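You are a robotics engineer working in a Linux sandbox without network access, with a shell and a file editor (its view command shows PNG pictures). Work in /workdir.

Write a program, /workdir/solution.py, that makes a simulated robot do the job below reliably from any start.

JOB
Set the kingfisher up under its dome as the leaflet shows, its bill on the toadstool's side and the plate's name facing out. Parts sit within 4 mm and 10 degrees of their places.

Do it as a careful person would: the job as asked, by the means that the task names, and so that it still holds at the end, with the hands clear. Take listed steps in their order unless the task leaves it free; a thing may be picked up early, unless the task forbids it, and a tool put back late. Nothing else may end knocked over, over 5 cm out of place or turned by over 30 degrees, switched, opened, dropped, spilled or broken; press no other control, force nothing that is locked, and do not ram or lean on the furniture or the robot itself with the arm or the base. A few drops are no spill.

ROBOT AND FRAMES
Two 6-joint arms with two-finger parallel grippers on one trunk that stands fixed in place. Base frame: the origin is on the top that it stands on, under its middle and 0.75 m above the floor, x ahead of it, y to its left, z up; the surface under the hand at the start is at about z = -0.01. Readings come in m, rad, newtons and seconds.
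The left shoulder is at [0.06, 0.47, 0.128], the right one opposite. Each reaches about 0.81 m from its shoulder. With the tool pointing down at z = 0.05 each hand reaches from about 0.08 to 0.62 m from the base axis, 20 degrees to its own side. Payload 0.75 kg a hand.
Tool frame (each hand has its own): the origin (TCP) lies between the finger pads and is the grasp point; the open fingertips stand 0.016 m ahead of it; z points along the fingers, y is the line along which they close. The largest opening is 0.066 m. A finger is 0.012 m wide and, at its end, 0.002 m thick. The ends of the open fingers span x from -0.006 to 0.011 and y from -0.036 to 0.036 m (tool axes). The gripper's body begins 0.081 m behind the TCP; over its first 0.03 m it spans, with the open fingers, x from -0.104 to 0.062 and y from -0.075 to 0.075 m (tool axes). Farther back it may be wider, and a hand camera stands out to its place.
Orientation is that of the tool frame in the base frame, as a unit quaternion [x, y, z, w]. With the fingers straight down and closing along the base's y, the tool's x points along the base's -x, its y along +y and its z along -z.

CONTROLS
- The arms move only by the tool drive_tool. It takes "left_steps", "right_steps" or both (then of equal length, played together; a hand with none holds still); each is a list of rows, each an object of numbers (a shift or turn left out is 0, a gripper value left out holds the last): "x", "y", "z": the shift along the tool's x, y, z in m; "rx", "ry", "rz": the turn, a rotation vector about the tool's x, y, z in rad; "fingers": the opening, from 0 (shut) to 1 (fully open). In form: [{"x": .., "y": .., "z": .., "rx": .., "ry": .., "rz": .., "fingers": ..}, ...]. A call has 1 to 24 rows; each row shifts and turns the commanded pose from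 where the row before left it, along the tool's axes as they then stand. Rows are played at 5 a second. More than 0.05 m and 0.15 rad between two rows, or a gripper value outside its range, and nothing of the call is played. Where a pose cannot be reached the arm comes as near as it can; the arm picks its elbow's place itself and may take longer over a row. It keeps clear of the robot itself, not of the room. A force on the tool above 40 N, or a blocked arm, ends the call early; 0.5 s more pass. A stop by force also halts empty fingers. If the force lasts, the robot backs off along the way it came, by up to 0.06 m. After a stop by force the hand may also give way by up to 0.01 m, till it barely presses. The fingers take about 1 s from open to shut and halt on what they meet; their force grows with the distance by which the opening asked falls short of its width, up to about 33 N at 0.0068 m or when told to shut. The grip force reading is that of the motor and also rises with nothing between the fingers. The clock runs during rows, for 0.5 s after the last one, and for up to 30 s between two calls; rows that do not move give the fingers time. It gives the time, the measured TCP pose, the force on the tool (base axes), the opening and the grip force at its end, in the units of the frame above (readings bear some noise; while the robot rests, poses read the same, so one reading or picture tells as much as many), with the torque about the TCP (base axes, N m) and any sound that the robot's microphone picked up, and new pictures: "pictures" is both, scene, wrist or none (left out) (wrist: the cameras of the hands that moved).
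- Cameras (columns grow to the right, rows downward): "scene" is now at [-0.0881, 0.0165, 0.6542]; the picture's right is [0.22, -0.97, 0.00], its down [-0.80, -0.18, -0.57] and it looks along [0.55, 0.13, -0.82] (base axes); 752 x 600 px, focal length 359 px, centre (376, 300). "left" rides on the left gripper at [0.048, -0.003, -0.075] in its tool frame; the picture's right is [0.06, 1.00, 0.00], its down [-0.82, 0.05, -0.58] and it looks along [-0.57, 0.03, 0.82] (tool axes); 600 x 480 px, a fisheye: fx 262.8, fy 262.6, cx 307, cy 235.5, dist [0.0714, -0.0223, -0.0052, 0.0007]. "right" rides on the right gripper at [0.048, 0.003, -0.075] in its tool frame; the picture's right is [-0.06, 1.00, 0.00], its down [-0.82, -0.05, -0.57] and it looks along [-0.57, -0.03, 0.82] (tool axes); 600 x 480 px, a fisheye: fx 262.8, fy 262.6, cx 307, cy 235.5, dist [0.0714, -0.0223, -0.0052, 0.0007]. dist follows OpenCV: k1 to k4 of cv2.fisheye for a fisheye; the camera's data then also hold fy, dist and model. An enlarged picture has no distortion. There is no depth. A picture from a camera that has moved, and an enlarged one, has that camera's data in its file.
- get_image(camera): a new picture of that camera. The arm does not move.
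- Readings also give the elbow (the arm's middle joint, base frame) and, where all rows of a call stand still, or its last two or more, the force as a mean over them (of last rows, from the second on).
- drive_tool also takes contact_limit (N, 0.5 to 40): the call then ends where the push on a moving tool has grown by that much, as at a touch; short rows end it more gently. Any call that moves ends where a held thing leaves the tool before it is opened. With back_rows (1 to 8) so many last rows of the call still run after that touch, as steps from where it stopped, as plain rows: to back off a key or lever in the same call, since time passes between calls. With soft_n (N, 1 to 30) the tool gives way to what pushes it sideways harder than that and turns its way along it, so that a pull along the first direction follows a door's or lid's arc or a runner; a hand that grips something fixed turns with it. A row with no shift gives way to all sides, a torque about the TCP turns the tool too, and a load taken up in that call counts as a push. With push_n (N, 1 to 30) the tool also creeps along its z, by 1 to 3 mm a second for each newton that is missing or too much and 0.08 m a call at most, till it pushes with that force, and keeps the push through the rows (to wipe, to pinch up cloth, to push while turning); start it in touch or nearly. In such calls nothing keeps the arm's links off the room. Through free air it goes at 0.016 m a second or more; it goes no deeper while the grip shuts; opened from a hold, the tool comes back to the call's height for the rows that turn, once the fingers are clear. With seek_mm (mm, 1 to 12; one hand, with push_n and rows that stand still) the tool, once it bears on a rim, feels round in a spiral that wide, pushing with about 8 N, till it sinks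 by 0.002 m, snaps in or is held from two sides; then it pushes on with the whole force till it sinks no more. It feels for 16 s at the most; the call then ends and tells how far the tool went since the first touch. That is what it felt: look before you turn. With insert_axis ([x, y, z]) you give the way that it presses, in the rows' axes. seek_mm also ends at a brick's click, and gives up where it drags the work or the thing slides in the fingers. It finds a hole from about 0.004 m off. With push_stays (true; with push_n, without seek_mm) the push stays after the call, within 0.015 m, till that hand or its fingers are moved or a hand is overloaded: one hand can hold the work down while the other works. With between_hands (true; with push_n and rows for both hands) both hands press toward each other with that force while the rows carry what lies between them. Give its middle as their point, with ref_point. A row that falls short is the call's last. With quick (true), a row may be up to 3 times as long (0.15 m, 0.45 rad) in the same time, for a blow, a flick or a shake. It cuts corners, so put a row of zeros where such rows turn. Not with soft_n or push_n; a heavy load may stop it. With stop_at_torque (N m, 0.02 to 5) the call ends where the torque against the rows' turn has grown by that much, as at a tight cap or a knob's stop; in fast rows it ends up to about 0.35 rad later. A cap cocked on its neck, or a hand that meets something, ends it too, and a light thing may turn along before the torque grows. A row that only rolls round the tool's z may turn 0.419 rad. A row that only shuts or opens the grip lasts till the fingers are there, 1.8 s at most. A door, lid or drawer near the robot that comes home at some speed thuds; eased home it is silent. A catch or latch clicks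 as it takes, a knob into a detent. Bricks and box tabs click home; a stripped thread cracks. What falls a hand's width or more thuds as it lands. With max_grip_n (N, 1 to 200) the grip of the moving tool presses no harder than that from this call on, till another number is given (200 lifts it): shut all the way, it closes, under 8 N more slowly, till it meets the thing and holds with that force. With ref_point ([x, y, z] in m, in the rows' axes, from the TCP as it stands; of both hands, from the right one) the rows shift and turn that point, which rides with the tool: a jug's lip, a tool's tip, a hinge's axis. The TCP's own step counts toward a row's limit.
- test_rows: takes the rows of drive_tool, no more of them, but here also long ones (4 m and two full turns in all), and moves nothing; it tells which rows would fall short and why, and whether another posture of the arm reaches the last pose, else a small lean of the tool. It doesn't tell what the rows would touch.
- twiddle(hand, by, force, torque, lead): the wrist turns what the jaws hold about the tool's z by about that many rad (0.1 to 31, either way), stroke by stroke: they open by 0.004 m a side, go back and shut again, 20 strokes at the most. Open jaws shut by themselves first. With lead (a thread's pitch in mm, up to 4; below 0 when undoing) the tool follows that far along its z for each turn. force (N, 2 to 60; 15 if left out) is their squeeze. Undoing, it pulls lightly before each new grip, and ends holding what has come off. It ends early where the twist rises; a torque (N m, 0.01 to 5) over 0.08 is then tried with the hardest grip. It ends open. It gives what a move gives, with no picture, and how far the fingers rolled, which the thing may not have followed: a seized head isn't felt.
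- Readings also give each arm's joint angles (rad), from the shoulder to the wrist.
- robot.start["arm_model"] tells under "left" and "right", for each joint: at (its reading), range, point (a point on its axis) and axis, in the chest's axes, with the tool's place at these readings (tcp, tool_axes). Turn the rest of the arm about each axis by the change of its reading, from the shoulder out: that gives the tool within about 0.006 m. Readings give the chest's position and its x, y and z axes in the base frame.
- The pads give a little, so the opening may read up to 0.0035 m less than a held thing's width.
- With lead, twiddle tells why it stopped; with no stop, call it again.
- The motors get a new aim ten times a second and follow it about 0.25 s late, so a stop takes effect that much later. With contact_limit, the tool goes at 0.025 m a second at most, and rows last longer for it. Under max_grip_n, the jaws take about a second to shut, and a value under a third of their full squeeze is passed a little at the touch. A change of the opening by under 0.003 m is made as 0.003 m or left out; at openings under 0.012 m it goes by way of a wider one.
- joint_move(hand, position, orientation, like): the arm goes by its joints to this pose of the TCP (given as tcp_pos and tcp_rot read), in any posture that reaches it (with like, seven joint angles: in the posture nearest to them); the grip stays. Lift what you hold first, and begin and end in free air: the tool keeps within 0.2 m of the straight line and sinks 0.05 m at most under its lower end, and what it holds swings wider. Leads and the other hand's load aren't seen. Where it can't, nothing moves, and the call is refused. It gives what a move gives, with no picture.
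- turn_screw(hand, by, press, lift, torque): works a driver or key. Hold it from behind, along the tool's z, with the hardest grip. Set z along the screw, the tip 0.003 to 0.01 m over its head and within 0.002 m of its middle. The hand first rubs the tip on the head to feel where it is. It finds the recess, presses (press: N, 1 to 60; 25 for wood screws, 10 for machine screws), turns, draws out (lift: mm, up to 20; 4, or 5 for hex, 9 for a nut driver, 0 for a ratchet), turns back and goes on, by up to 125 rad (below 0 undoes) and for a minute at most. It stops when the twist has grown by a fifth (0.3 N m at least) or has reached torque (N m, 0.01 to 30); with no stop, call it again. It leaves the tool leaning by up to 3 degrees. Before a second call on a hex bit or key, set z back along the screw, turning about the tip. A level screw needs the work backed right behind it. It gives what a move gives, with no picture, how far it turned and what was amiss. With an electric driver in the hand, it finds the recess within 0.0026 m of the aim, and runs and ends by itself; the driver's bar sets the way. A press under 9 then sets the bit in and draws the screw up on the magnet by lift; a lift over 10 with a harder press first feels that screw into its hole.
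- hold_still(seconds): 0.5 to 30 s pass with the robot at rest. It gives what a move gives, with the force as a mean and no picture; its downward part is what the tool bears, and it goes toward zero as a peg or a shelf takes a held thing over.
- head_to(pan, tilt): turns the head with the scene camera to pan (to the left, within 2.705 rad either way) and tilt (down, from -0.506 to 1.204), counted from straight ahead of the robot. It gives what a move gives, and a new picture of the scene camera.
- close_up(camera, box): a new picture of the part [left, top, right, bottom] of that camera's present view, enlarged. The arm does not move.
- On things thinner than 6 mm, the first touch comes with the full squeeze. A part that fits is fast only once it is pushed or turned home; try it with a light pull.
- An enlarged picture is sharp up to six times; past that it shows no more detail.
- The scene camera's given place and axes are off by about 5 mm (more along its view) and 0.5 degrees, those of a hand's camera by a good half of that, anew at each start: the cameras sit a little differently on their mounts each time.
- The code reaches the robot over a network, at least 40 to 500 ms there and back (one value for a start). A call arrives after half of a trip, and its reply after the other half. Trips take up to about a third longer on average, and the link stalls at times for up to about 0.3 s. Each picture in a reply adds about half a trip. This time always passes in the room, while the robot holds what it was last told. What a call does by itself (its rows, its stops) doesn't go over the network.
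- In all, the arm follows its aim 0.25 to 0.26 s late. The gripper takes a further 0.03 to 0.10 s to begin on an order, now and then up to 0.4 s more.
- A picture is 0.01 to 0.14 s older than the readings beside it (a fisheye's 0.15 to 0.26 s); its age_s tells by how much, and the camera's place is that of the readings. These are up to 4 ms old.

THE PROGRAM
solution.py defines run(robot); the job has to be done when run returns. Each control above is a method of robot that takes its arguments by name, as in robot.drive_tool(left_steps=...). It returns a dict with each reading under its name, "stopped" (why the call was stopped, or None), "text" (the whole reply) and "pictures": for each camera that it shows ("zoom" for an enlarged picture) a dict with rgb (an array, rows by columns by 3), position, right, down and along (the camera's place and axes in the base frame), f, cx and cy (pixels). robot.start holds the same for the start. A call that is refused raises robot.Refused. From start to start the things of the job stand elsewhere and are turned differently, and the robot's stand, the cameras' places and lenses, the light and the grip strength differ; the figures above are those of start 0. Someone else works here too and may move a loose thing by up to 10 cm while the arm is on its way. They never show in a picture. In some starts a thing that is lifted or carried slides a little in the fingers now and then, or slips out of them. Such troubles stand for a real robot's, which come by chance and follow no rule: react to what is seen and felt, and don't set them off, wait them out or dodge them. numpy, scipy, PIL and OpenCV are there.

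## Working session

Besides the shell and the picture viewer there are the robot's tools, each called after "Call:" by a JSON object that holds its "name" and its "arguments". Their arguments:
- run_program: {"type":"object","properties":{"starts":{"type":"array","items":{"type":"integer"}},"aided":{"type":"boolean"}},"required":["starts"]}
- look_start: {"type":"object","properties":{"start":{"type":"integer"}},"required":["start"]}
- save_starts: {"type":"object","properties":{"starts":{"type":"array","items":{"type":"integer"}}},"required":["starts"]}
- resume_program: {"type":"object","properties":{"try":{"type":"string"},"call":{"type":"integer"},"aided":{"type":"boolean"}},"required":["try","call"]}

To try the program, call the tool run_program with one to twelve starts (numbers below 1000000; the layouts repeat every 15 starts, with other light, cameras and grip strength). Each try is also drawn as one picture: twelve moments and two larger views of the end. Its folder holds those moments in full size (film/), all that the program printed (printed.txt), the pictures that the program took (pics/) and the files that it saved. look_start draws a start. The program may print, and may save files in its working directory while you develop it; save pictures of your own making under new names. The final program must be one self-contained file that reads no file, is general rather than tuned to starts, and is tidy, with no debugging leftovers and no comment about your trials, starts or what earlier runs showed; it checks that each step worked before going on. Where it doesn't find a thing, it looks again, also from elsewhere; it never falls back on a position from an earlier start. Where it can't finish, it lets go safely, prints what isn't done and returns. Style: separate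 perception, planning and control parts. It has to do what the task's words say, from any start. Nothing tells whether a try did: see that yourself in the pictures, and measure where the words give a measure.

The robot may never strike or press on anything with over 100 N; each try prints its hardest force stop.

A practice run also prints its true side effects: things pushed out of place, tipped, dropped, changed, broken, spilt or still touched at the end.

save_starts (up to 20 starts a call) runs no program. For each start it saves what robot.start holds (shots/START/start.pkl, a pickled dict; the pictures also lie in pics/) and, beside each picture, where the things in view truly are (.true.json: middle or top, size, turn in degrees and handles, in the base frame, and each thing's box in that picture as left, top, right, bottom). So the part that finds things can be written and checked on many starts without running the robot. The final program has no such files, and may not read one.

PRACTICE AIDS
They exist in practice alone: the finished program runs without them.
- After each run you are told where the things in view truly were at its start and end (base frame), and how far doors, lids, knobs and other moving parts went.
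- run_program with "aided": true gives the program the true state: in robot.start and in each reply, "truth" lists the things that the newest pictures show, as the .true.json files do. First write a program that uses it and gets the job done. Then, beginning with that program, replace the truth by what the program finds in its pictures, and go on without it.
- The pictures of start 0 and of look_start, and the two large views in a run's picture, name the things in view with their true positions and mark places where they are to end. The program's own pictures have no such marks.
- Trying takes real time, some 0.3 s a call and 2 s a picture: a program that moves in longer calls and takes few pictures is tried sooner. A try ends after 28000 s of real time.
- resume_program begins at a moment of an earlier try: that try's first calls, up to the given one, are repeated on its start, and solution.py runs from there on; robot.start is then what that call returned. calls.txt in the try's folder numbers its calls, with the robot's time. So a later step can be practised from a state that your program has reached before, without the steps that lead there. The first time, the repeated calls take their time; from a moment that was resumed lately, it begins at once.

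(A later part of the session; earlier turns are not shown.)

```bash
cd /workdir && ls runs | tail -8 && wc -l src/* && cat src/70_job.py
```

```text
011_start1
012_start0
013_start0
014_start0
015_start1
015_start2
015_start3
015_start4
   91 src/10_geom.py
  151 src/20_shapes.py
  136 src/25_models.py
  240 src/30_track.py
  170 src/35_search.py
   99 src/40_eyes.py
  179 src/45_bench.py
   64 src/50_chain.py
  223 src/55_plan.py
  100 src/60_arm.py
  182 src/70_job.py
 1635 total
# ----------------------------------------------------------------------------
# Control: doing the steps
# ----------------------------------------------------------------------------

class Fitter:
    """Takes each part from where it stands and sets it in its place."""

    def __init__(self, robot):
        self.bench = Bench(robot)
        self.planner = Planner(self.bench)
        self.arms = {hand: Arm(robot, hand) for hand in self.bench.hands}
        self.hand = self.bench.hands[0]
        self.load = None

    @property
    def arm(self):
        return self.arms[self.hand]

    def begin(self):
        self._ready_hand()
        self.bench.survey()

    def mount(self, step):
        """Do one step; after a mishap, look at everything afresh and go on from there."""
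        trouble = None
        for _ in range(6):
            try:
                if self.load is None:
                    self._pick(step)
                self._place(step)
            except Failure as failure:
                log("FAILURE", failure)  # DEV
                trouble = failure
                self.stand_back()
                self.bench.survey()
            log("RESULT", step.part.name, step.is_done(), d6(inverse(step.host.pose @ step.seat) @ step.part.pose))  # DEV
            if step.is_done():
                return
        raise trouble or Failure(f"the {step.part.name} does not stay in its place")

    def stand_back(self):
        """Draw the hand out of the work and take it out of the scene camera's view."""
        rest = self._rest_pose()
        if self.load is None:
            if self.hand.pose[2, 3] < 0.24:
                self.arm.move(backed(self.hand.pose, 30 * MM), free=False)
        else:
            rest = nudged(self.hand.pose, rest[:3, 3] - self.hand.pose[:3, 3], -UP * self.hand.joints[0])
        self._travel(rest)
        self.arm.jump(self.arm.command)

    def _rest_pose(self):
        return grasp((320, 540 * np.sign(self.hand.kinematics.shoulder[1]), 250), 0, -15)

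    def _ready_hand(self):
        self.arm.jump(self._rest_pose())
        self.hand.calibrate()

    def _travel(self, goal, opening=None):
        widest = max(self.hand.opening, opening or 0)
        rise, end = self.planner.route(self.hand, goal, widest, self.load)
        self.arm.follow(rise + [end], 0.03 if self.load is None else 0.02)
        if opening is not None:
            self.arm.open(opening)

    def _check_hold(self, step):
        """The fingers stand as far apart as the part is wide, or it is no longer between them."""
        if self.hand.opening < 0.5 * step.grip.width * MM:
            self.load = None
            step.part.hand_over(None)
            raise Failure(f"the {step.part.name} has slipped from the fingers")

    def _pick(self, step):
        part, grip = step.part, step.grip
        hand, hold = self.planner.choose_grip(step)
        if hand is not self.hand:
            self.stand_back()
            self.hand = hand
            self._ready_hand()
        host = part.rides_on or part
        self._travel(backed(part.pose @ hold, HOVER), grip.opening(24))
        self.bench.look(hand, part, host, search=True)
        self.arm.move(backed(part.pose @ hold, HOVER - 10 * MM), 15 * MM)
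        self.arm.move(backed(part.pose @ hold, 28 * MM))
        self.bench.look(hand, part, host)
        self.arm.settle(backed(part.pose @ hold, 22 * MM), PAD, 2 * MM)
        for _ in range(3):
            self.arm.settle(part.pose @ hold, PAD, 0.8 * MM)
            self.bench.look(hand, part, host)
            if length(apply(hand.pose, PAD) - apply(part.pose @ hold, PAD)) < 1.5 * MM:
                break
        self.arm.grip(grip.force)
        if abs(hand.opening / MM - grip.width) > 4:
            self.arm.open(grip.opening(24))
            raise Failure(f"the fingers missed the {part.name}")
        part.hand_over(hand)
        self.load = part
        self.arm.move(raised(hand.pose, step.peg + 6 * MM), 3 * MM, free=False)
        self._check_hold(step)
        if host is not part:
            self.bench.look(hand, part, host)
        aside = self.planner.sidestep(hand, part)
        if aside is not None:
            self.arm.move(aside)

    def _place(self, step):
        part, hand = step.part, self.hand
        seat = self.planner.choose_seat(hand, step)
        self._travel(self._aim(step, seat, step.peg + 25 * MM, 0))
        self._watch(step, search=True)
        for _ in range(4):
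            self._line_up(step, seat)
            if self._lower(step, seat):
                break
            self.arm.move(raised(hand.pose, 8 * MM), 3 * MM, free=False)
            self._watch(step, both=True)
        else:
            raise Failure(f"the {part.name} does not go in")
        part.hand_over(step.host, seat)
        self.load = None
        self.arm.open(step.grip.opening(12))
        self.arm.move(backed(hand.pose, 45 * MM))
        self.bench.look(hand, part, step.host)

    def _watch(self, step, search=False, both=False):
        self._check_hold(step)
        self.bench.look(self.hand, step.part, step.host, search, both)

    def _tip_over(self, step, seat):
        """Where the part's tip is, from where it would be with the part at home."""
        tip = UP * step.part.shape.corners[:, 2].min()
        return apply(inverse(step.host.pose @ seat) @ step.part.pose, tip) - tip

    def _aim(self, step, seat, height, slack):
        """The hand's pose with the part at a height over its seat; a lean within `slack` is left alone."""
        part, goal = step.part, step.host.pose @ seat @ pose_of(UP * height)
        if length(difference(goal, part.pose)[3:]) > slack:
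            return goal @ inverse(part.local)
        tip = UP * part.shape.corners[:, 2].min()
        return nudged(self.hand.pose, apply(goal, tip) - apply(part.pose, tip))

    def _line_up(self, step, seat):
        """Come down by stages till the part's tip hovers just over the middle of its hole."""
        for _ in range(9):
            clear = self._tip_over(step, seat)[2] - step.peg
            clear = 2.5 * MM if clear < 16 * MM else max(10 * MM, clear - 60 * MM)
            close = clear < 10 * MM
            tip = apply(step.part.local, UP * step.part.shape.corners[:, 2].min())
            self.arm.settle(self._aim(step, seat, step.peg + clear, 2 * DEG * close), tip,
                            0.65 * MM if close else 1.5 * MM)
            self._watch(step, both=close)
            miss = self._tip_over(step, seat)
            log("  line", clear / MM, miss / MM)  # DEV
            if close and length(miss[:2]) < 0.9 * MM:
                return

    def _lower(self, step, seat):
        """Ease the part down; tell whether it went in."""
        for height in (step.peg - 4.5 * MM, -1 * MM, -2 * MM):
            way = self._tip_over(step, seat)[2] - height
            self.arm.move(nudged(self.hand.pose, -way * step.host.pose[:3, 2]), 2 * MM, free=False)
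            self._watch(step)
            miss = self._tip_over(step, seat)
            log("  lower", height / MM, miss / MM)  # DEV
            if miss[2] > step.peg - 1.5 * MM or length(miss[:2]) > 3.5 * MM:
                return False
            if miss[2] < 1.0 * MM:
                return True
        return miss[2] < 0.6 * step.peg


def run(robot):
    fitter = Fitter(robot)
    steps = leaflet_steps(fitter.bench)
    try:
        fitter.begin()
        for step in steps:
            fitter.mount(step)
        fitter.stand_back()
    except Failure as failure:
        print("Stopped:", failure)
    print("Not done:", [step.part.name for step in steps if not step.is_done()])
```

```bash
cd /workdir && cat src/55_plan.py src/60_arm.py
```

```text
# ----------------------------------------------------------------------------
# Planning: the steps, the grips and the ways between them
# ----------------------------------------------------------------------------

HOVER = 60 * MM


def grasp(point, heading, tilt):
    """The tool with its pads at a point (mm), fingers leaning by `tilt` toward a heading (degrees)."""
    return (upright(np.array(point) * MM, heading * DEG) @ pose_of(turn=(0, np.pi - tilt * DEG, 0))
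            @ pose_of(-PAD))


@dataclass
class Grip:
    """The ways to take a part, best tilt first, with its width there (mm) and the squeeze (N)."""

    point: tuple
    headings: tuple
    tilts: tuple
    width: float
    force: float

    def opening(self, play):
        return min((self.width + play) * MM, FULL_OPENING)


@dataclass
class Step:
    """A part, its place on its host, and how deep it goes in there (m)."""

    part: Body
    host: Body
    seat: np.ndarray
    peg: float
    grip: Grip

    def error(self):
        """How far the part's middle is from its place, and by what angle it is turned from it."""
        off = inverse(self.host.pose @ self.seat) @ self.part.pose
        middle = self.part.shape.centre * ((0, 0, 1) if self.part.shape.lathed else 1)
        angle = lean_of(off) if self.part.shape.lathed else length(difference(off, IDENTITY)[3:])
        return length(apply(off, middle) - middle), angle

    def is_done(self):
        off = inverse(self.host.pose @ self.seat) @ self.part.pose
        return (self.part.rides_on is self.host and off[2, 3] < 2.8 * MM and length(off[:2, 3]) < 3.6 * MM
                and self.error()[1] < 9 * DEG)


def leaflet_steps(bench):
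    """The steps in the leaflet's order."""
    def step(part, host, place, level, peg, grip):
        return Step(part, host, pose_of(np.array([*place, level]) * MM), peg * MM, grip)

    all_round, plinth = tuple(range(0, 360, 15)), bench.plinth
    between_ridges = tuple((np.arange(14) + 0.5) * 360 / 14)
    by_the_head = Grip((0, 0, 84), all_round, (25, 35, 15), 12.2, 15)
    return [step(bench.stump, plinth, MORTISE, 0, 15, Grip((0, 0, 23), between_ridges, (18, 28, 8), 28.6, 25)),
            step(bench.bulrushes[0], plinth, RUSH_HOLES[1], 0, 15, by_the_head),
            step(bench.bulrushes[1], plinth, RUSH_HOLES[0], 0, 15, by_the_head),
            step(bench.toadstool, plinth, TOADSTOOL_HOLE, 0, 15, Grip((0, 0, 24), all_round, (30, 20, 40), 22.7, 15)),
            step(bench.bird, bench.stump, (0, 0), STUMP_HEIGHT, 14, Grip((-19, 0, 60), (0,), (28, 35, 20), 21.9, 22)),
            step(bench.plate, plinth, SLOT, RIM_LEVEL, 9, Grip((0, 0, 12), (90,), (30, 20, 10, 0), 45.1, 20)),
            step(bench.dome, plinth, (0, 0), RIM_LEVEL, 7, Grip((0, 0, KNOB - 1), all_round, (-45, -35, -55), 26.2, 200))]


def gap(first, second):
    """About the least distance between two bodies; it is only exact where they are close."""
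    centres = apply(first.pose, first.shape.centre) - apply(second.pose, second.shape.centre)
    apart = length(centres) - first.shape.radius - second.shape.radius
    if apart > 0.03:
        return apart
    least = 0.03
    for body, other in ((first, second), (second, first)):
        points = apply(inverse(other.pose) @ body.pose, body.shape.skin)
        for solid in other.shape.solids:
            near = points[length(points - solid.centre) < solid.radius + least]
            least = solid.distance(near).min(initial=least)
    return least


def hidden_share(eye, points, screens):
    hidden = np.zeros(len(points), bool)
    for body in screens:
        back = inverse(body.pose)
        for solid in body.shape.solids:
            entry, leave = solid.stretch(apply(back, eye), unit(points - eye) @ back[:3, :3].T, body.shape.margin)
            hidden |= entry < np.minimum(leave, length(points - eye))
    return hidden.mean()


class Planner:
    """Chooses grips and ways that keep the arm at ease and clear of everything."""

    def __init__(self, bench):
        self.bench = bench
        self.costs = {}

    def choose_grip(self, step):
        """The hand, and its pose in the part's frame, that suit both taking and placing best."""
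        self.costs, grip, options = {}, step.grip, []
        for order, hand in enumerate(self.bench.hands):
            for (rank, tilt), heading in itertools.product(enumerate(grip.tilts), grip.headings):
                hold = grasp(grip.point, heading, tilt)
                cost = self._cost(hand, step, step.part.pose, hold, grip.opening(24))
                if np.isfinite(cost):
                    cost += self._best_seat(hand, step, hold, hand.posture_for(step.part.pose @ hold))[0]
                options.append((cost + 0.03 * rank + 0.1 * order, hand, hold))
        cost, hand, hold = min(options, key=lambda option: option[0])
        log("grip", step.part.name, hand.name, cost, hand.posture_for(step.part.pose @ hold) / DEG, "tilt", 180 - lean_of(hold) / DEG)  # DEV
        if not np.isfinite(cost):
            raise Failure(f"there is no way to take the {step.part.name}")
        return hand, hold

    def choose_seat(self, hand, step):
        """The pose on its host for the held part; a lathed one is turned as suits the arm."""
        self.costs = {}
        cost, seat = self._best_seat(hand, step, inverse(step.part.local), hand.joints)
        log("seat", step.part.name, cost, hand.posture_for(step.host.pose @ seat @ inverse(step.part.local)) / DEG)  # DEV
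        if not np.isfinite(cost):
            raise Failure(f"the {step.part.name} cannot be placed as it is held")
        return seat

    def route(self, hand, goal, opening, load):
        """Postures that lead straight up, and then across at the least clear height to above the goal."""
        start, options = hand.pose, []
        for height in np.arange(min(start[2, 3], goal[2, 3]), 0.46, 0.015):
            first, last = (raised(pose, max(height - pose[2, 3], 0)) for pose in (start, goal))
            rise = hand.line_to(first, 0.02)
            across = hand.kinematics.between(rise[-1], hand.posture_for(last), 0.025)
            if min(map(hand.kinematics.ease, rise + across)) < -0.03:
                continue
            room = 1.0
            for posture in rise[-1:] + across:
                room = min(room, self._room(hand, hand.pose_at(posture), opening, load) / (22 * MM))
            options.append((room, rise, across[-1]))
            if room >= 1:
                break
        room, rise, end = max(options, key=lambda option: option[0], default=(0, None, None))
        log("route", room, height, level=2)  # DEV
        if room < 0.3:
            raise Failure("there is no clear way")
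        return rise, end

    def sidestep(self, hand, load):
        """A pose beside the present one from which the load can rise past its neighbours."""
        def room(shift):
            return min(self._room(hand, nudged(hand.pose, shift + UP * height), hand.opening, load)
                       for height in (0.012, 0.03, 0.05))

        shifts = [np.zeros(3), *ring(12 * MM, 0, 8)]
        shift = max(shifts, key=lambda shift: min(room(shift), 8 * MM))
        return nudged(hand.pose, shift + UP * 2 * MM) if shift.any() else None

    def _best_seat(self, hand, step, hold, coming_from):
        options = []
        for spin in range(0, 360, 15) if step.part.shape.lathed else (0,):
            seat = step.seat @ upright((0, 0, 0), spin * DEG)
            travel = abs(hand.posture_for(step.host.pose @ seat @ hold) - coming_from)[3:].sum()
            cost = self._cost(hand, step, step.host.pose @ seat, hold, step.grip.opening(12))
            options.append((cost + 0.02 * travel, seat))
        return min(options, key=lambda option: option[0])

    def _cost(self, hand, step, place, hold, opening):
        """How awkward it is to work on the part at a place; infinite where it cannot be done."""
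        pose = place @ hold
        key = (hand.name, opening, *pose.round(4).ravel())
        if key not in self.costs:
            poses = [pose, backed(pose, HOVER / 2), backed(pose, HOVER), raised(pose, 0.025), raised(pose, 0.06)]
            postures = [hand.posture_for(each) for each in poses + [raised(pose, 0.13)]]
            shares = [min(map(hand.kinematics.ease, postures)) / 0.25]
            if shares[0] > 0:
                shares.append(min(self._working_room(hand, each, opening, step.part) for each in poses))
            self.costs[key] = np.inf
            if min(shares) > 0 and abs(np.diff(postures, axis=0)).max() < 1.5:
                self.costs[key] = (sum((1 - min(share, 1)) ** 2 for share in shares)
                                   + self._blindness(hand, pose, place, step.part)
                                   + abs(postures[0][3:]) @ (0.03, 0, 0.01))
        return self.costs[key]

    def _figure(self, hand, pose, opening):
        """The fingers, the hand and the forearm as they would be at a pose."""
        fingers = [Body("finger", finger.shape, pose @ pose_of((0, sign * opening / 2, 0)))
                   for finger, sign in zip(hand.fingers, (1, -1))]
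        forearm = hand.kinematics.links(hand.posture_for(pose))[1]
        return fingers + [Body("hand", hand.shape, pose), Body("forearm", hand.links[1].shape, forearm)]

    def _obstacles(self, hand, part):
        bodies = self.bench.things() + self.bench.robot_bodies() + [self.bench.mast]
        return [Body(body.name, body.shape, body.pose) for body in bodies
                if body is not part and body not in hand.bodies()]

    def _room(self, hand, pose, opening, load):
        """The least distance of the arm and its load from anything else."""
        figure = self._figure(hand, pose, opening)
        if load is not None:
            figure.append(Body(load.name, load.shape, pose @ load.local))
        lowest = min(apply(body.pose, body.shape.corners)[:, 2].min() for body in figure)
        return min(lowest - self.bench.level,
                   *(gap(body, other) for other in self._obstacles(hand, load) for body in figure))

    def _working_room(self, hand, pose, opening, part):
        """The least share of the room that fingers and hand should have while they work on a part."""
        low_things = [host.name for host in (self.bench.plinth, *self.bench.blocks)]
        shares, obstacles = [], self._obstacles(hand, part)
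        for body in self._figure(hand, pose, opening):
            wanted_low, wanted = (2 * MM, 8 * MM) if body.name == "finger" else (20 * MM, 22 * MM)
            shares.append((apply(body.pose, body.shape.corners)[:, 2].min() - self.bench.level) / wanted_low)
            shares += [gap(body, other) / (wanted_low if other.name in low_things else wanted)
                       for other in obstacles]
        return min(shares)

    def _blindness(self, hand, pose, place, part):
        """How much of a place the other parts and the hand would hide from the cameras."""
        dome = part is self.bench.dome
        points = apply(place, ring(66 if dome else 6, 2, 12) * MM)
        screens = [other for other in self.bench.parts if other is not part]
        return (hidden_share((pose @ hand.camera.local)[:3, 3], points, screens) * (0 if dome else 0.4)
                + hidden_share(self.bench.scene.pose[:3, 3], points, screens + self._figure(hand, pose, 0.02))
                * (0.4 if dome else 0.03))


# ----------------------------------------------------------------------------
# Control: moving a soft arm exactly
# ----------------------------------------------------------------------------

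class Arm:
    """Drives one hand. Each joint's command leads it by what its friction and load take."""

    def __init__(self, robot, hand):
        self.robot, self.hand, self.kinematics = robot, hand, hand.kinematics
        self.command = hand.reading.pose
        self.trim = np.zeros((2, 6))

    def jump(self, pose):
        """Go to a pose in free air by the joints, after which the command is known exactly."""
        reply = self.robot.joint_move(hand=self.hand.name, position=pose[:3, 3].tolist(), like=self.hand.angles,
                                      orientation=Rotation.from_matrix(pose[:3, :3]).as_quat().tolist())
        self.command = pose
        self._note(reply)

    def follow(self, postures, stride):
        """Go through postures, joint by joint."""
        path = [self.hand.joints]
        for posture in postures:
            path += self.kinematics.between(path[-1], posture, stride)
        self.trim -= 0.5 * self.trim.mean(0)
        self._play([posture + self._friction(posture)[0] + self.trim.mean(0) for posture in path[1:]], rests=2)

    def move(self, pose, stride=6 * MM, free=True):
        """Go straight to a true pose of the hand."""
        self._lead_through(self.hand.line_to(pose, stride), free)

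    def settle(self, pose, point, within):
        """Move, then correct with the big joints till a point of the tool frame is where it should be."""
        self.move(pose)
        for _ in range(6):
            miss = apply(pose, point) - apply(self.hand.pose, point)
            log("    settle", miss / MM, difference(self.hand.pose, pose)[3:] / DEG, level=2)  # DEV
            if length(miss * (1, 1, 0.5)) < within:
                break
            slopes = self.kinematics.slopes(self.hand.joints, apply(self.hand.local, point))
            change = np.r_[np.linalg.lstsq(slopes[:, :3], miss, rcond=0.05)[0], 0, 0, 0]
            self._lead_through([self.hand.joints + change], True)

    def open(self, opening):
        self._play([], opening, rests=4)

    def grip(self, force):
        self._play([], 0.0, rests=7, max_grip_n=force)

    def _friction(self, joints):
        """The middle and the half width (rad) of the band in which a command moves no joint."""
        reach = (self.kinematics.upper * np.sin(joints[1])
                 + self.kinematics.fore * np.sin(joints[1] + joints[2]))
        return (np.array([0, 5 - 66 * reach, -10, 0, 0, 0]) / 1000,
                np.array([2.4, 6 + 33 * reach, 7, 2, 3.5, 2]) / 1000)

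    def _lead_through(self, postures, free):
        """Command each joint that has to move just past its band; in free air, learn from where it stops."""
        if min(map(self.kinematics.ease, postures)) < -0.03:
            raise Failure("the place is out of reach")
        at, way, commands = self.hand.joints, np.zeros(6), []
        lead = self.kinematics.joints(self.command) - at - self._friction(at)[0]
        lead += np.clip(self.trim.mean(0) - lead, -0.0015, 0.0015)
        for posture in postures:
            middle, half = self._friction(posture)
            moves = abs(posture - at) > 0.001
            way = np.where(moves, np.sign(posture - at), way)
            lead = np.where(moves, way * half + np.where(way > 0, *self.trim), lead)
            at = np.where(moves, posture, at)
            commands.append(at + middle + lead)
        self._play(commands)
        log("    move", (at - self.hand.joints) * 1000, way, self.trim.ravel() * 1000, level=2)  # DEV
        if free:
            gains = abs(way) * (0.55 + 0.1 * np.outer((1, -1), way))
            self.trim = np.clip(self.trim + gains * (at - self.hand.joints), -0.03, 0.03)

    def _play(self, commands, opening=None, rests=1, **options):
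        """Send commanded postures as rows, then let the arm come to rest."""
        path = [self.kinematics.joints(self.command)]
        for posture in commands:
            path += self.kinematics.between(path[-1], posture, 0.04)
        poses = [self.command] + [self.kinematics.tool(posture) for posture in path[1:]]
        poses += poses[-1:] * rests
        rows = [dict(zip(("x", "y", "z", "rx", "ry", "rz"),
                         difference(inverse(before) @ after, IDENTITY).tolist()))
                for before, after in zip(poses, poses[1:])]
        if opening is not None:
            rows[0]["fingers"] = float(min(opening / FULL_OPENING, 1))
        self.command = poses[-1]
        for first in range(0, len(rows), 24):
            self._note(self.robot.drive_tool(**{self.hand.name + "_steps": rows[first:first + 24]}, **options))

    def _note(self, reply):
        self.hand.note(reply)
        self.hand.force = np.array(reply[self.hand.name + "_contact_force"])  # DEV
        if reply["stopped"]:
            self.command = self.kinematics.tool(self.hand.joints + self._friction(self.hand.joints)[0])
            raise Failure("the arm was stopped: " + reply["stopped"])
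```

```bash
cd /workdir && cat src/45_bench.py src/40_eyes.py src/35_search.py
```

```text
# ----------------------------------------------------------------------------
# Perception: everything on the table
# ----------------------------------------------------------------------------

HOST_SEEN = 0.42
PART_SEEN = 0.3
DOME_SEEN = 0.6
KNOB_FIRST = [(1, dict(x=span(24, 0.8), y=span(24, 0.8), z=span(12, 4))),
              (None, dict(z=span(4.5, 1.5), rx=span(8, 0.4), ry=span(8, 0.4)))]


class Part(Body):
    """A thing to be mounted. It stands in a host at `home`, rides in a hand, or is loose."""

    def __init__(self, name, shape, host=None, home=None):
        super().__init__(name, shape, IDENTITY if home is None else home, host)
        self.home = home
        self.last_support = 1.0

    def hand_over(self, carrier, home=None):
        self.ride_on(carrier)
        self.home = home

    def belief(self):
        if self.home is None:
            return Belief(self, 1.5, 3, pose_of(self.shape.centre))
        if self.shape.clear:
            return Belief(self, 3, 2, expected=self.home)
        return Belief(self, (0.06, 0.06, 2), (3, 3, 1), pose_of(-UP * 3 * MM), self.home)


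class Bench:
    """Keeps the poses of all things, in the frame in which the scene camera sees them."""

    def __init__(self, robot):
        self.scene = Camera(robot, "scene")
        self.hands = [Hand(robot, side) for side in ("left", "right")]
        self.level = -10 * MM
        self.mast = Body("mast", mast_shape(self.scene.pose[:3, 3]))
        self.plinth = Body("plinth", plinth_shape())
        self.blocks = [Body("groundwork block", block_shape(85, 25)), Body("bird block", block_shape(105, 30))]
        self.leaflet = Body("leaflet", leaflet_shape())
        self.dome = Part("dome", dome_shape())

        def stocked(name, shape, block, x, lean=0):
            return Part(name, shape, self.blocks[block], pose_of((x * MM, 0, 0), (0, lean * DEG, 0)))

        self.bulrushes = [stocked("bulrush", bulrush_shape(), 0, x) for x in (-60, 0)]
        self.toadstool = stocked("toadstool", toadstool_shape(), 0, 60)
        self.stump = stocked("stump", stump_shape(), 1, -75)
        self.bird = stocked("bird", bird_shape(), 1, -0.5, lean=-4)
        self.plate = stocked("plate", plate_shape(), 1, 75)
        self.parts = [self.stump, *self.bulrushes, self.toadstool, self.bird, self.plate]

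    def things(self):
        return [self.plinth, *self.blocks, self.leaflet, self.dome, *self.parts]

    def robot_bodies(self):
        return [body for hand in self.hands for body in hand.bodies()]

    def riders(self, host):
        return [part for part in self.parts if host in part.chain()[1:]]

    def survey(self):
        """Find everything afresh with the scene camera."""
        whole = self.scene.whole_view()
        found = TopView(whole, self.level + 25 * MM).matches(plinth_pattern, 0.095, [yaw_of(self.plinth.pose)], 2)
        self._find_host(whole, self.plinth, [raised(pose, 5 * MM) for pose, _ in found], np.arange(360))
        self.level = self.plinth.pose[2, 3] + self.plinth.shape.corners[:, 2].min()
        top, taken = TopView(whole, self.level + 12 * MM), self.plinth
        for block in self.blocks:
            pattern = block_pattern(*block.shape.corners.max(0)[:2] / MM)
            found = top.matches(pattern, 0.14, np.arange(0, 180, 5) * DEG, 4)
            poses = [raised(pose, 12 * MM) for pose, _ in found if length((pose - taken.pose)[:2, 3]) > 0.05]
            self._find_host(whole, block, poses, np.array([0, 180]))
            taken = block
        found = TopView(whole, self.level).matches(leaflet_pattern, 0.27, np.arange(0, 360, 4) * DEG, 3)
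        best_fit([whole], [self.leaflet], self.robot_bodies(), self.leaflet, [pose for pose, _ in found],
                 within((15, 15, 2), (0.3, 0.3, 4)), (12, 6, 3))
        log("leaflet", d6(self.leaflet.pose))  # DEV
        if self.dome.rides_on not in self.hands:
            self._find_dome(whole)
        snap("whole", [whole], fit([whole], self.things(), self.robot_bodies(), [], (3,)), self.things() + self.robot_bodies())  # DEV

    def _find_host(self, whole, host, poses, yaws):
        """Fit the plinth or a block, and the parts that stand in it."""
        riders, others = self.riders(host), self.robot_bodies()
        best_fit([whole], [host], others, host, poses, within((10, 10, 0.1), (0.01, 0.01, 5)), (10, 6, 3))
        corners = apply(host.pose, host.shape.corners)
        tallest = max([0] + [apply(rider.pose, rider.shape.corners)[:, 2].max() - host.pose[2, 3] for rider in riders])
        view = self.scene.view_of(np.vstack([corners, corners + UP * tallest * 0.8]))
        belief = Belief(host, (10, 10, 10 if host is self.plinth else 2), (0.5, 0.5, 3))
        fit([view], [host], others, [belief], (24, 12, 6, 3))
        best_fit([view], [host] + riders, others, host, search_yaws(view, host, riders, yaws) + [host.pose],
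                 within(1, (0.1, 0.1, 4)), (16, 8, 4))
        fit([view], [host], riders + others, [Belief(host, 2, (0.3, 0.3, 1))], (4, 3))
        traces = fit([view], [host] + riders, others, [rider.belief() for rider in riders], (8, 4, 3))
        log(host.name, d6(host.pose), [(b.name, round(float(support(traces, b)), 2)) for b in [host] + riders])  # DEV
        snap(host.name, [view], traces, [host] + riders + others)  # DEV
        if support(traces, host) < HOST_SEEN:
            raise Failure(f"the {host.name} is not to be seen")

    def _find_dome(self, whole):
        dome, others = self.dome, self.things() + self.robot_bodies()
        if dome.rides_on is None:
            dome.pose, _ = search_dome(whole, dome, self.level, others)
        view = self.scene.view_of(apply(dome.pose, dome.shape.corners), 15)
        poses = search_near(view, dome, others, dome, dome.pose, [(None, dict(x=span(25, 0.7), y=span(25, 0.7)))])
        score = best_fit([view], [dome], others, dome, [dome.pose] + poses, within(2, 0.5), (8, 4, 3))
        log("dome", score, d6(dome.pose))  # DEV
        snap("dome", [view], fit([view], [dome], others, [], (3,)), others)  # DEV
        if score < DOME_SEEN:
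            raise Failure("the dome is not to be seen")

    def look(self, hand, part, host, search=False, both=False):
        """Refit the hand against the host, and the part, in a new picture from the hand's camera.

        With `search` the hand may be far from where it is believed to be; with `both` the
        scene camera helps. A loose part is its own host.
        """
        marks, others = host.chain()[::-1], self.things() + self.robot_bodies()
        ground, held = marks[0], part.rides_on is hand
        around = apply(ground.pose, ground.shape.skin)
        around = around[length((around - part.pose[:3, 3])[:, :2]) < (0.25 if search else 0.08)]
        corners = apply(part.pose, part.shape.corners)
        views = [hand.camera.view_of(np.vstack([corners, around]), 30 if search else 8)]
        if both or (part in (self.bird, self.dome) and (held or ground is self.plinth)):
            views.append(self.scene.view_of(np.vstack([corners, apply(ground.pose, ground.shape.corners)])))
            fit(views[1:], [ground], others, [Belief(ground, (2, 2, 0.05), (0.03, 0.03, 0.5))], (8, 4, 3))
        if part is self.dome and held:
            self._refit_hand(views[1], hand, part, others, search)
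        else:
            self._refit_hand(views[0], hand, part if part is self.dome else ground, others, search)
        beliefs = [Belief(hand, 3, 1)] + [mark.belief() for mark in marks[1:]]
        if part is not host:
            self._refit_part(views, hand, part, others)
            beliefs.append(part.belief())
            marks = marks + [part]
        traces = fit(views, marks, others, beliefs, (8, 5, 3, 3))
        part.last_support = support(traces, part)
        log(part.name, "sup", np.array([support(traces, x, v) * 100 for x in marks for v in views]).astype(int), d6(inverse(host.pose) @ part.pose), "held", d6(inverse(part.pose) @ hand.pose @ pose_of(PAD))[:3], d6(hand.local), round(hand.opening / MM, 1), hand.force.round())  # DEV
        snap(part.name, views, traces, others)  # DEV
        if support(traces, ground) < (DOME_SEEN if ground is self.dome else HOST_SEEN):
            raise Failure(f"the {ground.name} is not where it was")
        if part.last_support < PART_SEEN:
            raise Failure(f"the {part.name} is not where it was")

    def _refit_hand(self, view, hand, mark, others, search):
        """Correct the hand's pose by one thing that a view shows."""
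        start, enough = hand.pose, 0.75 if mark is self.dome else 0.55
        if not search and best_fit([view], [mark], others, hand, [start], within(4, 1.5), (14, 7, 4)) > enough:
            return
        hand.pose, frame = start, view.camera.pose.copy()
        if mark is self.dome and view.camera is hand.camera:
            frame[:3, 3], stages = apply(mark.pose, UP * KNOB * MM), KNOB_FIRST
        else:
            frame[:3, 3] = mark.pose[:3, 3]
            stages = [(None, dict(x=span(30, 1.5), y=span(30, 1.5), z=span(8, 8), rz=span(5, 2.5)))]
        poses = [start] + search_near(view, mark, others, hand, frame, stages)
        best_fit([view], [mark], others, hand, poses, within(6, 2), (20, 10, 5, 3))

    def _refit_part(self, views, hand, part, others):
        """Fit a part; if it fits worse than before, it may have slid or settled, and is searched for."""
        start = part.pose
        if best_fit(views, [part], others, part, [start], Part.belief, (12, 6, 3)) > part.last_support - 0.06:
            return
        poses, part.pose = [part.pose], start
        for view in views:
            frame = hand.pose @ pose_of(PAD)
            if part is self.dome:
                stages = [(None, dict(x=span(6, 2), z=span(6, 2), rx=span(3, 0.5), ry=span(10, 0.5)))]
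            elif part.rides_on is hand:
                stages = [(None, dict(x=span(10, 1), z=span(10, 1), ry=span(21, 1.5)))]
            else:
                frame, stages = part.pose, [(None, dict(z=span(10, 1), rx=span(9, 1), ry=span(9, 1)))]
            poses += search_near(view, part, others, part, frame, stages)
        best_fit(views, [part], others, part, poses, Part.belief, (12, 6, 3))


# ----------------------------------------------------------------------------
# Perception: the cameras, and where the hand truly is
# ----------------------------------------------------------------------------

FULL_OPENING = 66 * MM
PAD = np.array([2.5, 0, 9]) * MM


def camera_pose(picture):
    axes = np.c_[picture["right"], picture["down"], picture["along"]]
    return pose_of(picture["position"], Rotation.from_matrix(axes).as_rotvec())


class Camera(Body):
    """One of the robot's cameras. Its colours are balanced on the table's green."""

    def __init__(self, robot, name, rides_on=None):
        self.robot, self.lens = robot, robot.start["pictures"][name]
        super().__init__(name, None, camera_pose(self.lens))
        self.ride_on(rides_on)
        self.size = np.array(self.lens["rgb"].shape[1::-1])
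        rgb = cv2.blur(np.asarray(self.lens["rgb"], np.float32), (5, 5)).reshape(-1, 3)
        tone = tones(rgb)
        green = (tone[:, 0] > 3.9) & (abs(tone[:, 1] + 0.08) < 0.1) & (abs(tone[:, 2] + 0.32) < 0.13)
        self.gains = TABLE_RGB / np.median(rgb[green], axis=0) if green.sum() > 2000 else 1.0

    def pixels(self, points):
        """Where points lie in the camera's whole picture."""
        lens, local = self.lens, apply(inverse(self.pose), points)
        angle = np.minimum(np.arctan2(length(local[:, :2]), local[:, 2]), 1.0)
        if lens.get("model") == "fisheye":
            radius = angle * np.polyval([*lens["dist"][::-1], 1], angle ** 2)
        else:
            radius = np.tan(angle)
        return unit(local[:, :2]) * lens["f"] * radius[:, None] + (lens["cx"], lens["cy"])

    def view_of(self, points, border=8):
        """A new, enlarged picture of the region round the points."""
        pixels = self.pixels(points)
        low = np.clip(pixels.min(0) - border, 0, self.size - 40)
        high = np.clip(pixels.max(0) + border, low + 40, self.size)
        reply = self.robot.close_up(camera=self.name, box=[int(v) for v in (*low, *high)])
        return View(reply["pictures"]["zoom"], self, self.gains)

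    def whole_view(self):
        return View(self.robot.get_image(camera=self.name)["pictures"][self.name], self, self.gains)


class Hand(Body):
    """A gripper and its arm. Its pose is the true one: the motors' reading, corrected by sight."""

    def __init__(self, robot, side):
        self.reading = Body("reading", None)
        super().__init__(side, hand_shape(), np.eye(4), self.reading)
        self.kinematics = Kinematics(robot.start["arm_model"][side], robot.start["chest position"])
        self.fingers = [Body("finger", finger_shape(sign), np.eye(4), self) for sign in (1, -1)]
        self.links = [Body("upper arm", link_shape(25, (0, 330)), np.eye(4)),
                      Body("forearm", link_shape(32, (-30, 325)), np.eye(4))]
        self.angles, self.joints, self.opening = [], np.zeros(6), 0.0
        self.calibrated = False
        self.note(robot.start)
        self.camera = Camera(robot, side, self)

    def note(self, readings):
        self.angles = list(readings[self.name + "_joint angles"])
        self.joints = self.kinematics.joints_read(self.angles, readings[self.name + "_tcp_pos"])
        self.reading.pose = self.kinematics.tool(self.joints)
        self.opening = readings[self.name + "_opening"]
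        for finger, sign in zip(self.fingers, (1, -1)):
            finger.local = pose_of((0, sign * self.opening / 2, 0))
        for link, pose in zip(self.links, self.kinematics.links(self.joints)):
            link.pose = pose

    def bodies(self):
        return [self] + self.fingers + self.links

    def posture_for(self, pose):
        """The joint readings at which the hand truly has this pose."""
        return self.kinematics.joints(pose @ inverse(self.local))

    def pose_at(self, posture):
        return self.kinematics.tool(posture) @ self.local

    def line_to(self, pose, stride, start=None):
        """Postures along the straight way to a true pose."""
        start = self.pose if start is None else start
        way = difference(pose, start)
        shares = np.linspace(0, 1, int(extent(way) / stride) + 3)[1:]
        return [self.posture_for(nudged(start, way[:3] * share, way[3:] * share)) for share in shares]

    def calibrate(self):
        """Find how the camera sits on its mount from where it sees the fingers."""
        view = self.camera.view_of(apply(self.pose, np.array([(0, -45, 25), (0, 45, 25), (0, 0, -30)]) * MM))
        traces = fit([view], self.fingers, [], [Belief(self.camera, 3, 0.2)], (40, 20, 10, 5, 3))
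        self.calibrated = min(support(traces, finger) for finger in self.fingers) > 0.45
        log("fingers", [round(support(traces, f), 2) for f in self.fingers], self.camera.local[:3, 3] / MM)  # DEV
        snap("fingers", [view], traces)  # DEV


# ----------------------------------------------------------------------------
# Perception: searching for things whose place is not known
# ----------------------------------------------------------------------------

def grid(*axes):
    return np.stack(np.meshgrid(*axes, indexing="ij"), -1)


def span(limit, step):
    return np.arange(-round(limit / step), round(limit / step) + 1) * step


def moves_in(frame, x=(0,), y=(0,), z=(0,), rx=(0,), ry=(0,), rz=(0,)):
    """Every combination of these shifts (mm) and turns (degrees) in a frame, as poses."""
    combined = grid(x, y, z, rx, ry, rz).reshape(-1, 6)
    moves = np.tile(np.eye(4), (len(combined), 1, 1))
    moves[:, :3, :3] = Rotation.from_rotvec(combined[:, 3:] * DEG).as_matrix()
    moves[:, :3, 3] = combined[:, :3] * MM
    return frame @ moves @ inverse(frame)


def sample(image, pixels):
    return cv2.remap(image, pixels.astype(np.float32), None, cv2.INTER_LINEAR)


class EdgeMap:
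    """How strongly, and in which direction, edges run near each pixel of a view."""

    def __init__(self, view, spread):
        self.view = view
        level = cv2.blur(view.smooth.mean(-1), (9, 9))[..., None] + 20
        down, right = np.array(np.gradient(view.smooth, axis=(0, 1))) / level
        tensor = np.dstack([(right * right - down * down).sum(-1), 2 * (right * down).sum(-1)])
        energy = (right * right + down * down).sum(-1)
        tensor, energy = (cv2.GaussianBlur(image, (0, 0), spread) for image in (tensor, energy))
        self.field = tensor / (energy + 2 * np.percentile(energy, 25) + 1e-5)[..., None]

    def best(self, trace, moves, count=1, group=None):
        """The moves that lay a trace (or one of its edge groups) on edges best, with their scores."""
        chosen = np.flatnonzero((trace.group == group) | (group is None))
        chosen = chosen[::1 + len(chosen) // 150]
        if len(chosen) < 10:
            return []
        points, (x, y) = apply(trace.body.pose, trace.points[chosen]), trace.normals[chosen].T
        pixels = self.view.project(points @ moves[:, :3, :3].transpose(0, 2, 1) + moves[:, None, :3, 3])
        found = sample(self.field, pixels)
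        agreement = (found * np.c_[x * x - y * y, 2 * x * y]).sum(-1)
        scores, matches = np.maximum(4 * agreement - 3 * length(found), 0).mean(1), []
        for _ in range(count):
            at = scores.argmax()
            matches.append((moves[at], scores[at]))
            scores[length(pixels[:, ::8] - pixels[at, ::8]).mean(1) < 8] = -1
        return matches


class TopView:
    """A view of the table, redrawn from above as if everything lay at one height."""

    CELL = 4 * MM

    def __init__(self, view, level):
        self.places = grid(np.arange(-0.15, 0.85, self.CELL), np.arange(-0.6, 0.7, self.CELL), [level])[:, :, 0]
        self.tones = tones(sample(view.smooth, view.project(self.places)))

    def matches(self, pattern, radius, yaws, count=1):
        """The best poses, each with its score, of a pattern: x and y in mm to weights by colour."""
        steps = span(radius, self.CELL) / MM
        around = grid(steps, steps, [0])[:, :, 0]
        shares = {colour: likeness(self.tones, np.array(COLOURS[colour])).astype(np.float32)
                  for colour in pattern(steps, steps)}
        scores = []
        for yaw in yaws:
            local = apply(upright((0, 0, 0), -yaw), around)
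            weights = pattern(local[..., 0], local[..., 1])
            total = sum(np.maximum(weight, 0).sum() for weight in weights.values())
            scores.append(sum(cv2.filter2D(shares[colour], -1, np.float32(weight / total))
                              for colour, weight in weights.items()))
        best, turn, found = np.max(scores, 0), np.argmax(scores, 0), []
        for _ in range(count):
            at = np.unravel_index(best.argmax(), best.shape)
            found.append((upright(self.places[at], yaws[turn[at]]), best[at]))
            best[length(self.places - self.places[at]) < 0.06] = -1
        return found


def plinth_pattern(x, y):
    radius = np.hypot(x, y)
    return {"moss": 1.0 * (radius < 60), "ebony": 1.0 * (abs(radius - 77) < 12) - 0.5 * (radius < 60)}


def block_pattern(half_length, half_width):
    def pattern(x, y):
        beyond = np.maximum(abs(x) - half_length, abs(y) - half_width)
        return {"wood": 1.0 * (beyond < 4) - (abs(beyond - 16) < 8)}
    return pattern


def leaflet_pattern(x, y):
    """The lower edge of the printed face, with the table before it."""
    before = (abs(x) < 210) * (abs(y + 22) < 18)
    beside = (abs(abs(x) - 240) < 20) * (abs(y - 15) < 20)
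    return {"paper": 1.0 * (abs(x) < 205) * (abs(y - 22) < 18) - before - 3.0 * beside, "table": 0.5 * before}


def search_dome(view, dome, level, others):
    """The likeliest place of the dome on the table, and its score."""
    edges, found = EdgeMap(view, 0.8), [(dome.pose, 0.0)]
    moves = moves_in(np.eye(4), span(50, 2), span(50, 2))
    table = view.mask("table").astype(np.float32)
    for centre in grid(np.arange(0, 0.65, 0.1), np.arange(-0.4, 0.55, 0.1), [level]).reshape(-1, 3):
        trace = Trace(view, Body(dome.name, dome.shape, pose_of(centre)), others)
        for move, score in edges.best(trace, moves):
            pose = move @ pose_of(centre)
            on_table = sample(table, view.project(apply(pose, ring(55, 0)[None] * MM))).mean()
            found.append((pose, score * min(2 * on_table, len(trace.points) / 60, 1)))
    return max(found, key=lambda match: match[1])


def best_fit(views, traced, others, mover, poses, belief, reaches):
    """Fit from each pose of the mover in turn; keep the best and return its support.

    `belief` makes the mover's Belief. The first pose is only given up for a clearly better one.
    """
    results = []
    for rank, pose in enumerate(poses):
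        mover.pose = pose
        traces = fit(views, traced, others, [belief(mover)], reaches)
        results.append((support(traces) - 0.03 * (rank > 0), mover.pose))
    log("    best_fit", traced[0].name, [round(float(r[0]), 2) for r in results], level=2)  # DEV
    score, mover.pose = max(results, key=lambda result: result[0])
    return score


def within(shift, turn):
    return lambda body: Belief(body, shift, turn)


def search_near(view, body, others, mover, frame, stages):
    """Poses of the mover that lay the body on edges. Each stage is an edge group and moves in a frame."""
    edges, start, frame = EdgeMap(view, 1.5), mover.pose, inverse(body.pose) @ frame
    poses = [start]
    for group, ranges in stages:
        found = []
        for pose in poses:
            mover.pose = pose
            for move, _ in edges.best(Trace(view, body, others), moves_in(body.pose @ frame, **ranges), 3, group):
                found.append((move if mover in body.chain() else inverse(move)) @ pose)
        poses = found
    mover.pose = start
    return poses


def search_yaws(view, host, riders, yaws):
    """The poses of a host, turned by the few yaws at which holes and riders lie on their own colours."""
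    spots = [(apply(host.pose, hole.corners.mean(0)), "hole", 1 + len(hole.points) / 20)
             for hole in host.shape.holes]
    spots += [(apply(rider.pose, solid.centre), solid.colour, 2.0) for rider in riders
              for solid in rider.shape.solids if solid.centre[2] > 0 and solid.radius > 8 * MM]
    moves, tone, scores = moves_in(host.pose, rz=yaws), tones(view.smooth), np.zeros(len(yaws))
    for point, colour, weight in spots:
        share = cv2.blur(likeness(tone, np.array(COLOURS[colour])).astype(np.float32), (5, 5))
        scores += weight * sample(share, view.project(moves[None, :, :3] @ np.r_[point, 1]))[0]
    poses = []
    while len(poses) < 3 and scores.max() >= 0:
        best = scores.argmax()
        poses.append(moves[best] @ host.pose)
        scores[abs(wrapped((yaws - yaws[best]) * DEG)) < 8 * DEG] = -1
    return poses
```

```bash
cd /workdir && W=170 dev/lg 015_start4 0 60 | head -60; cat runs/015_start4/printed.txt
```

```text
2 fingers [(0.85), (0.81)] [45.6 -0.1 -77.9]
4 plinth [311.5 66.4 31.9 0.3 -0.2 -83.5] [('plinth', 0.82)]
5 groundwork block [344 285.4 25.8 0.9 -0.5 -111.2] [('groundwork block', 0.89), ('bulrush', 0.84), ('bulrush', 0.83), ('toadstool', 0.65)]
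6 bird block [127.8 291.4 23.9 0.7 -0.3 -115.1] [('bird block', 0.87), ('stump', 0.75), ('bird', 0.78), ('plate', 0.76)]
6 leaflet [480 171.6 0.3 -0.2 0.3 -78.7]
7 dome 0.85 [263.7 -143.1 0.4 0 -1 0]
7 grip stump left 0.10 [-28.5 -12.6 139.4 -16 64.1 133.5] tilt 18.00
11 stump sup [83 76] [-74.9 -0.1 -0.6 1.2 1.4 -0] held [-19.8 23.3 82.9] [4.8 4.7 -4.5 0.3 3.3 0.6] 52.90 [5 -3 -1]
13 REPLY drive_tool {'left hand out of reach, approached as far as the arm can': "row 3 (row 3: the arm would meet the robot's body; short by 0.005 m and 0.0 rad)"}
14 stump sup [81 75] [-74.9 -0.1 -0.5 0.6 0.9 0] held [-10.7 9.4 62.4] [6.3 4.4 -3.9 0.1 2.6 0.4] 52.90 [0 1 5]
15 REPLY drive_tool {'left hand out of reach, approached as far as the arm can': "row 2 (row 2: the arm would meet the robot's body; short by 0.003 m and 0.0 rad)"}
22 REPLY drive_tool {'left hand out of reach, approached as far as the arm can': "row 6 (row 6: the arm would meet the robot's body; short by 0.004 m and 0.0 rad)"}
29 stump sup [81 71] [-75 -0 -0.1 0.8 0.3 0] held [0.7 31.8 40.3] [5.8 3.9 -5 -0 2.6 0.5] 52.90 [2 -0 -1]
37 stump sup [81 72] [-75 -0 -0.1 0.8 0.3 0.1] held [0.8 31.7 39.3] [5.8 4 -4.7 -0 2.6 0.4] 52.90 [3 -0 -2]
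45 stump sup [79 74] [-75 -0 -0.1 0.8 0.2 -0] held [0.6 33.2 41] [5.8 3.9 -4.7 -0 2.7 0.4] 52.90 [3 -3 -0]
47 FAILURE the fingers missed the stump
53 plinth [311.7 66.5 31.6 0.4 -0.3 -83.6] [('plinth', 0.82)]
54 groundwork block [344 285.5 25.7 0.9 -0.5 -111.2] [('groundwork block', 0.89), ('bulrush', 0.84), ('bulrush', 0.84), ('toadstool', 0.64)]
55 bird block [127.9 291.5 23.6 0.7 -0.1 -115.1] [('bird block', 0.86), ('stump', 0.75), ('bird', 0.76), ('plate', 0.79)]
55 leaflet [480.1 171.7 0.1 -0.2 0.3 -78.7]
56 dome 0.85 [263.7 -143.1 0.5 -0 -1 0]
56 RESULT stump False [-314.1 -118.2 -7.1 0.4 -0.1 -31.6]
56 grip stump left 0.11 [-27.3 -12.2 140.4 -17.9 64.8 135.6] tilt 18.00
60 stump sup [83 79] [-74.9 -0.1 -0.7 1.2 1.6 -0.1] held [-15.7 14.3 77.9] [5.4 4.4 -3.9 0.5 3.2 0.3] 52.50 [7 -2 1]
Stopped: the fingers missed the stump
Not done: ['stump', 'bulrush', 'bulrush', 'toadstool', 'bird', 'plate', 'dome']
```

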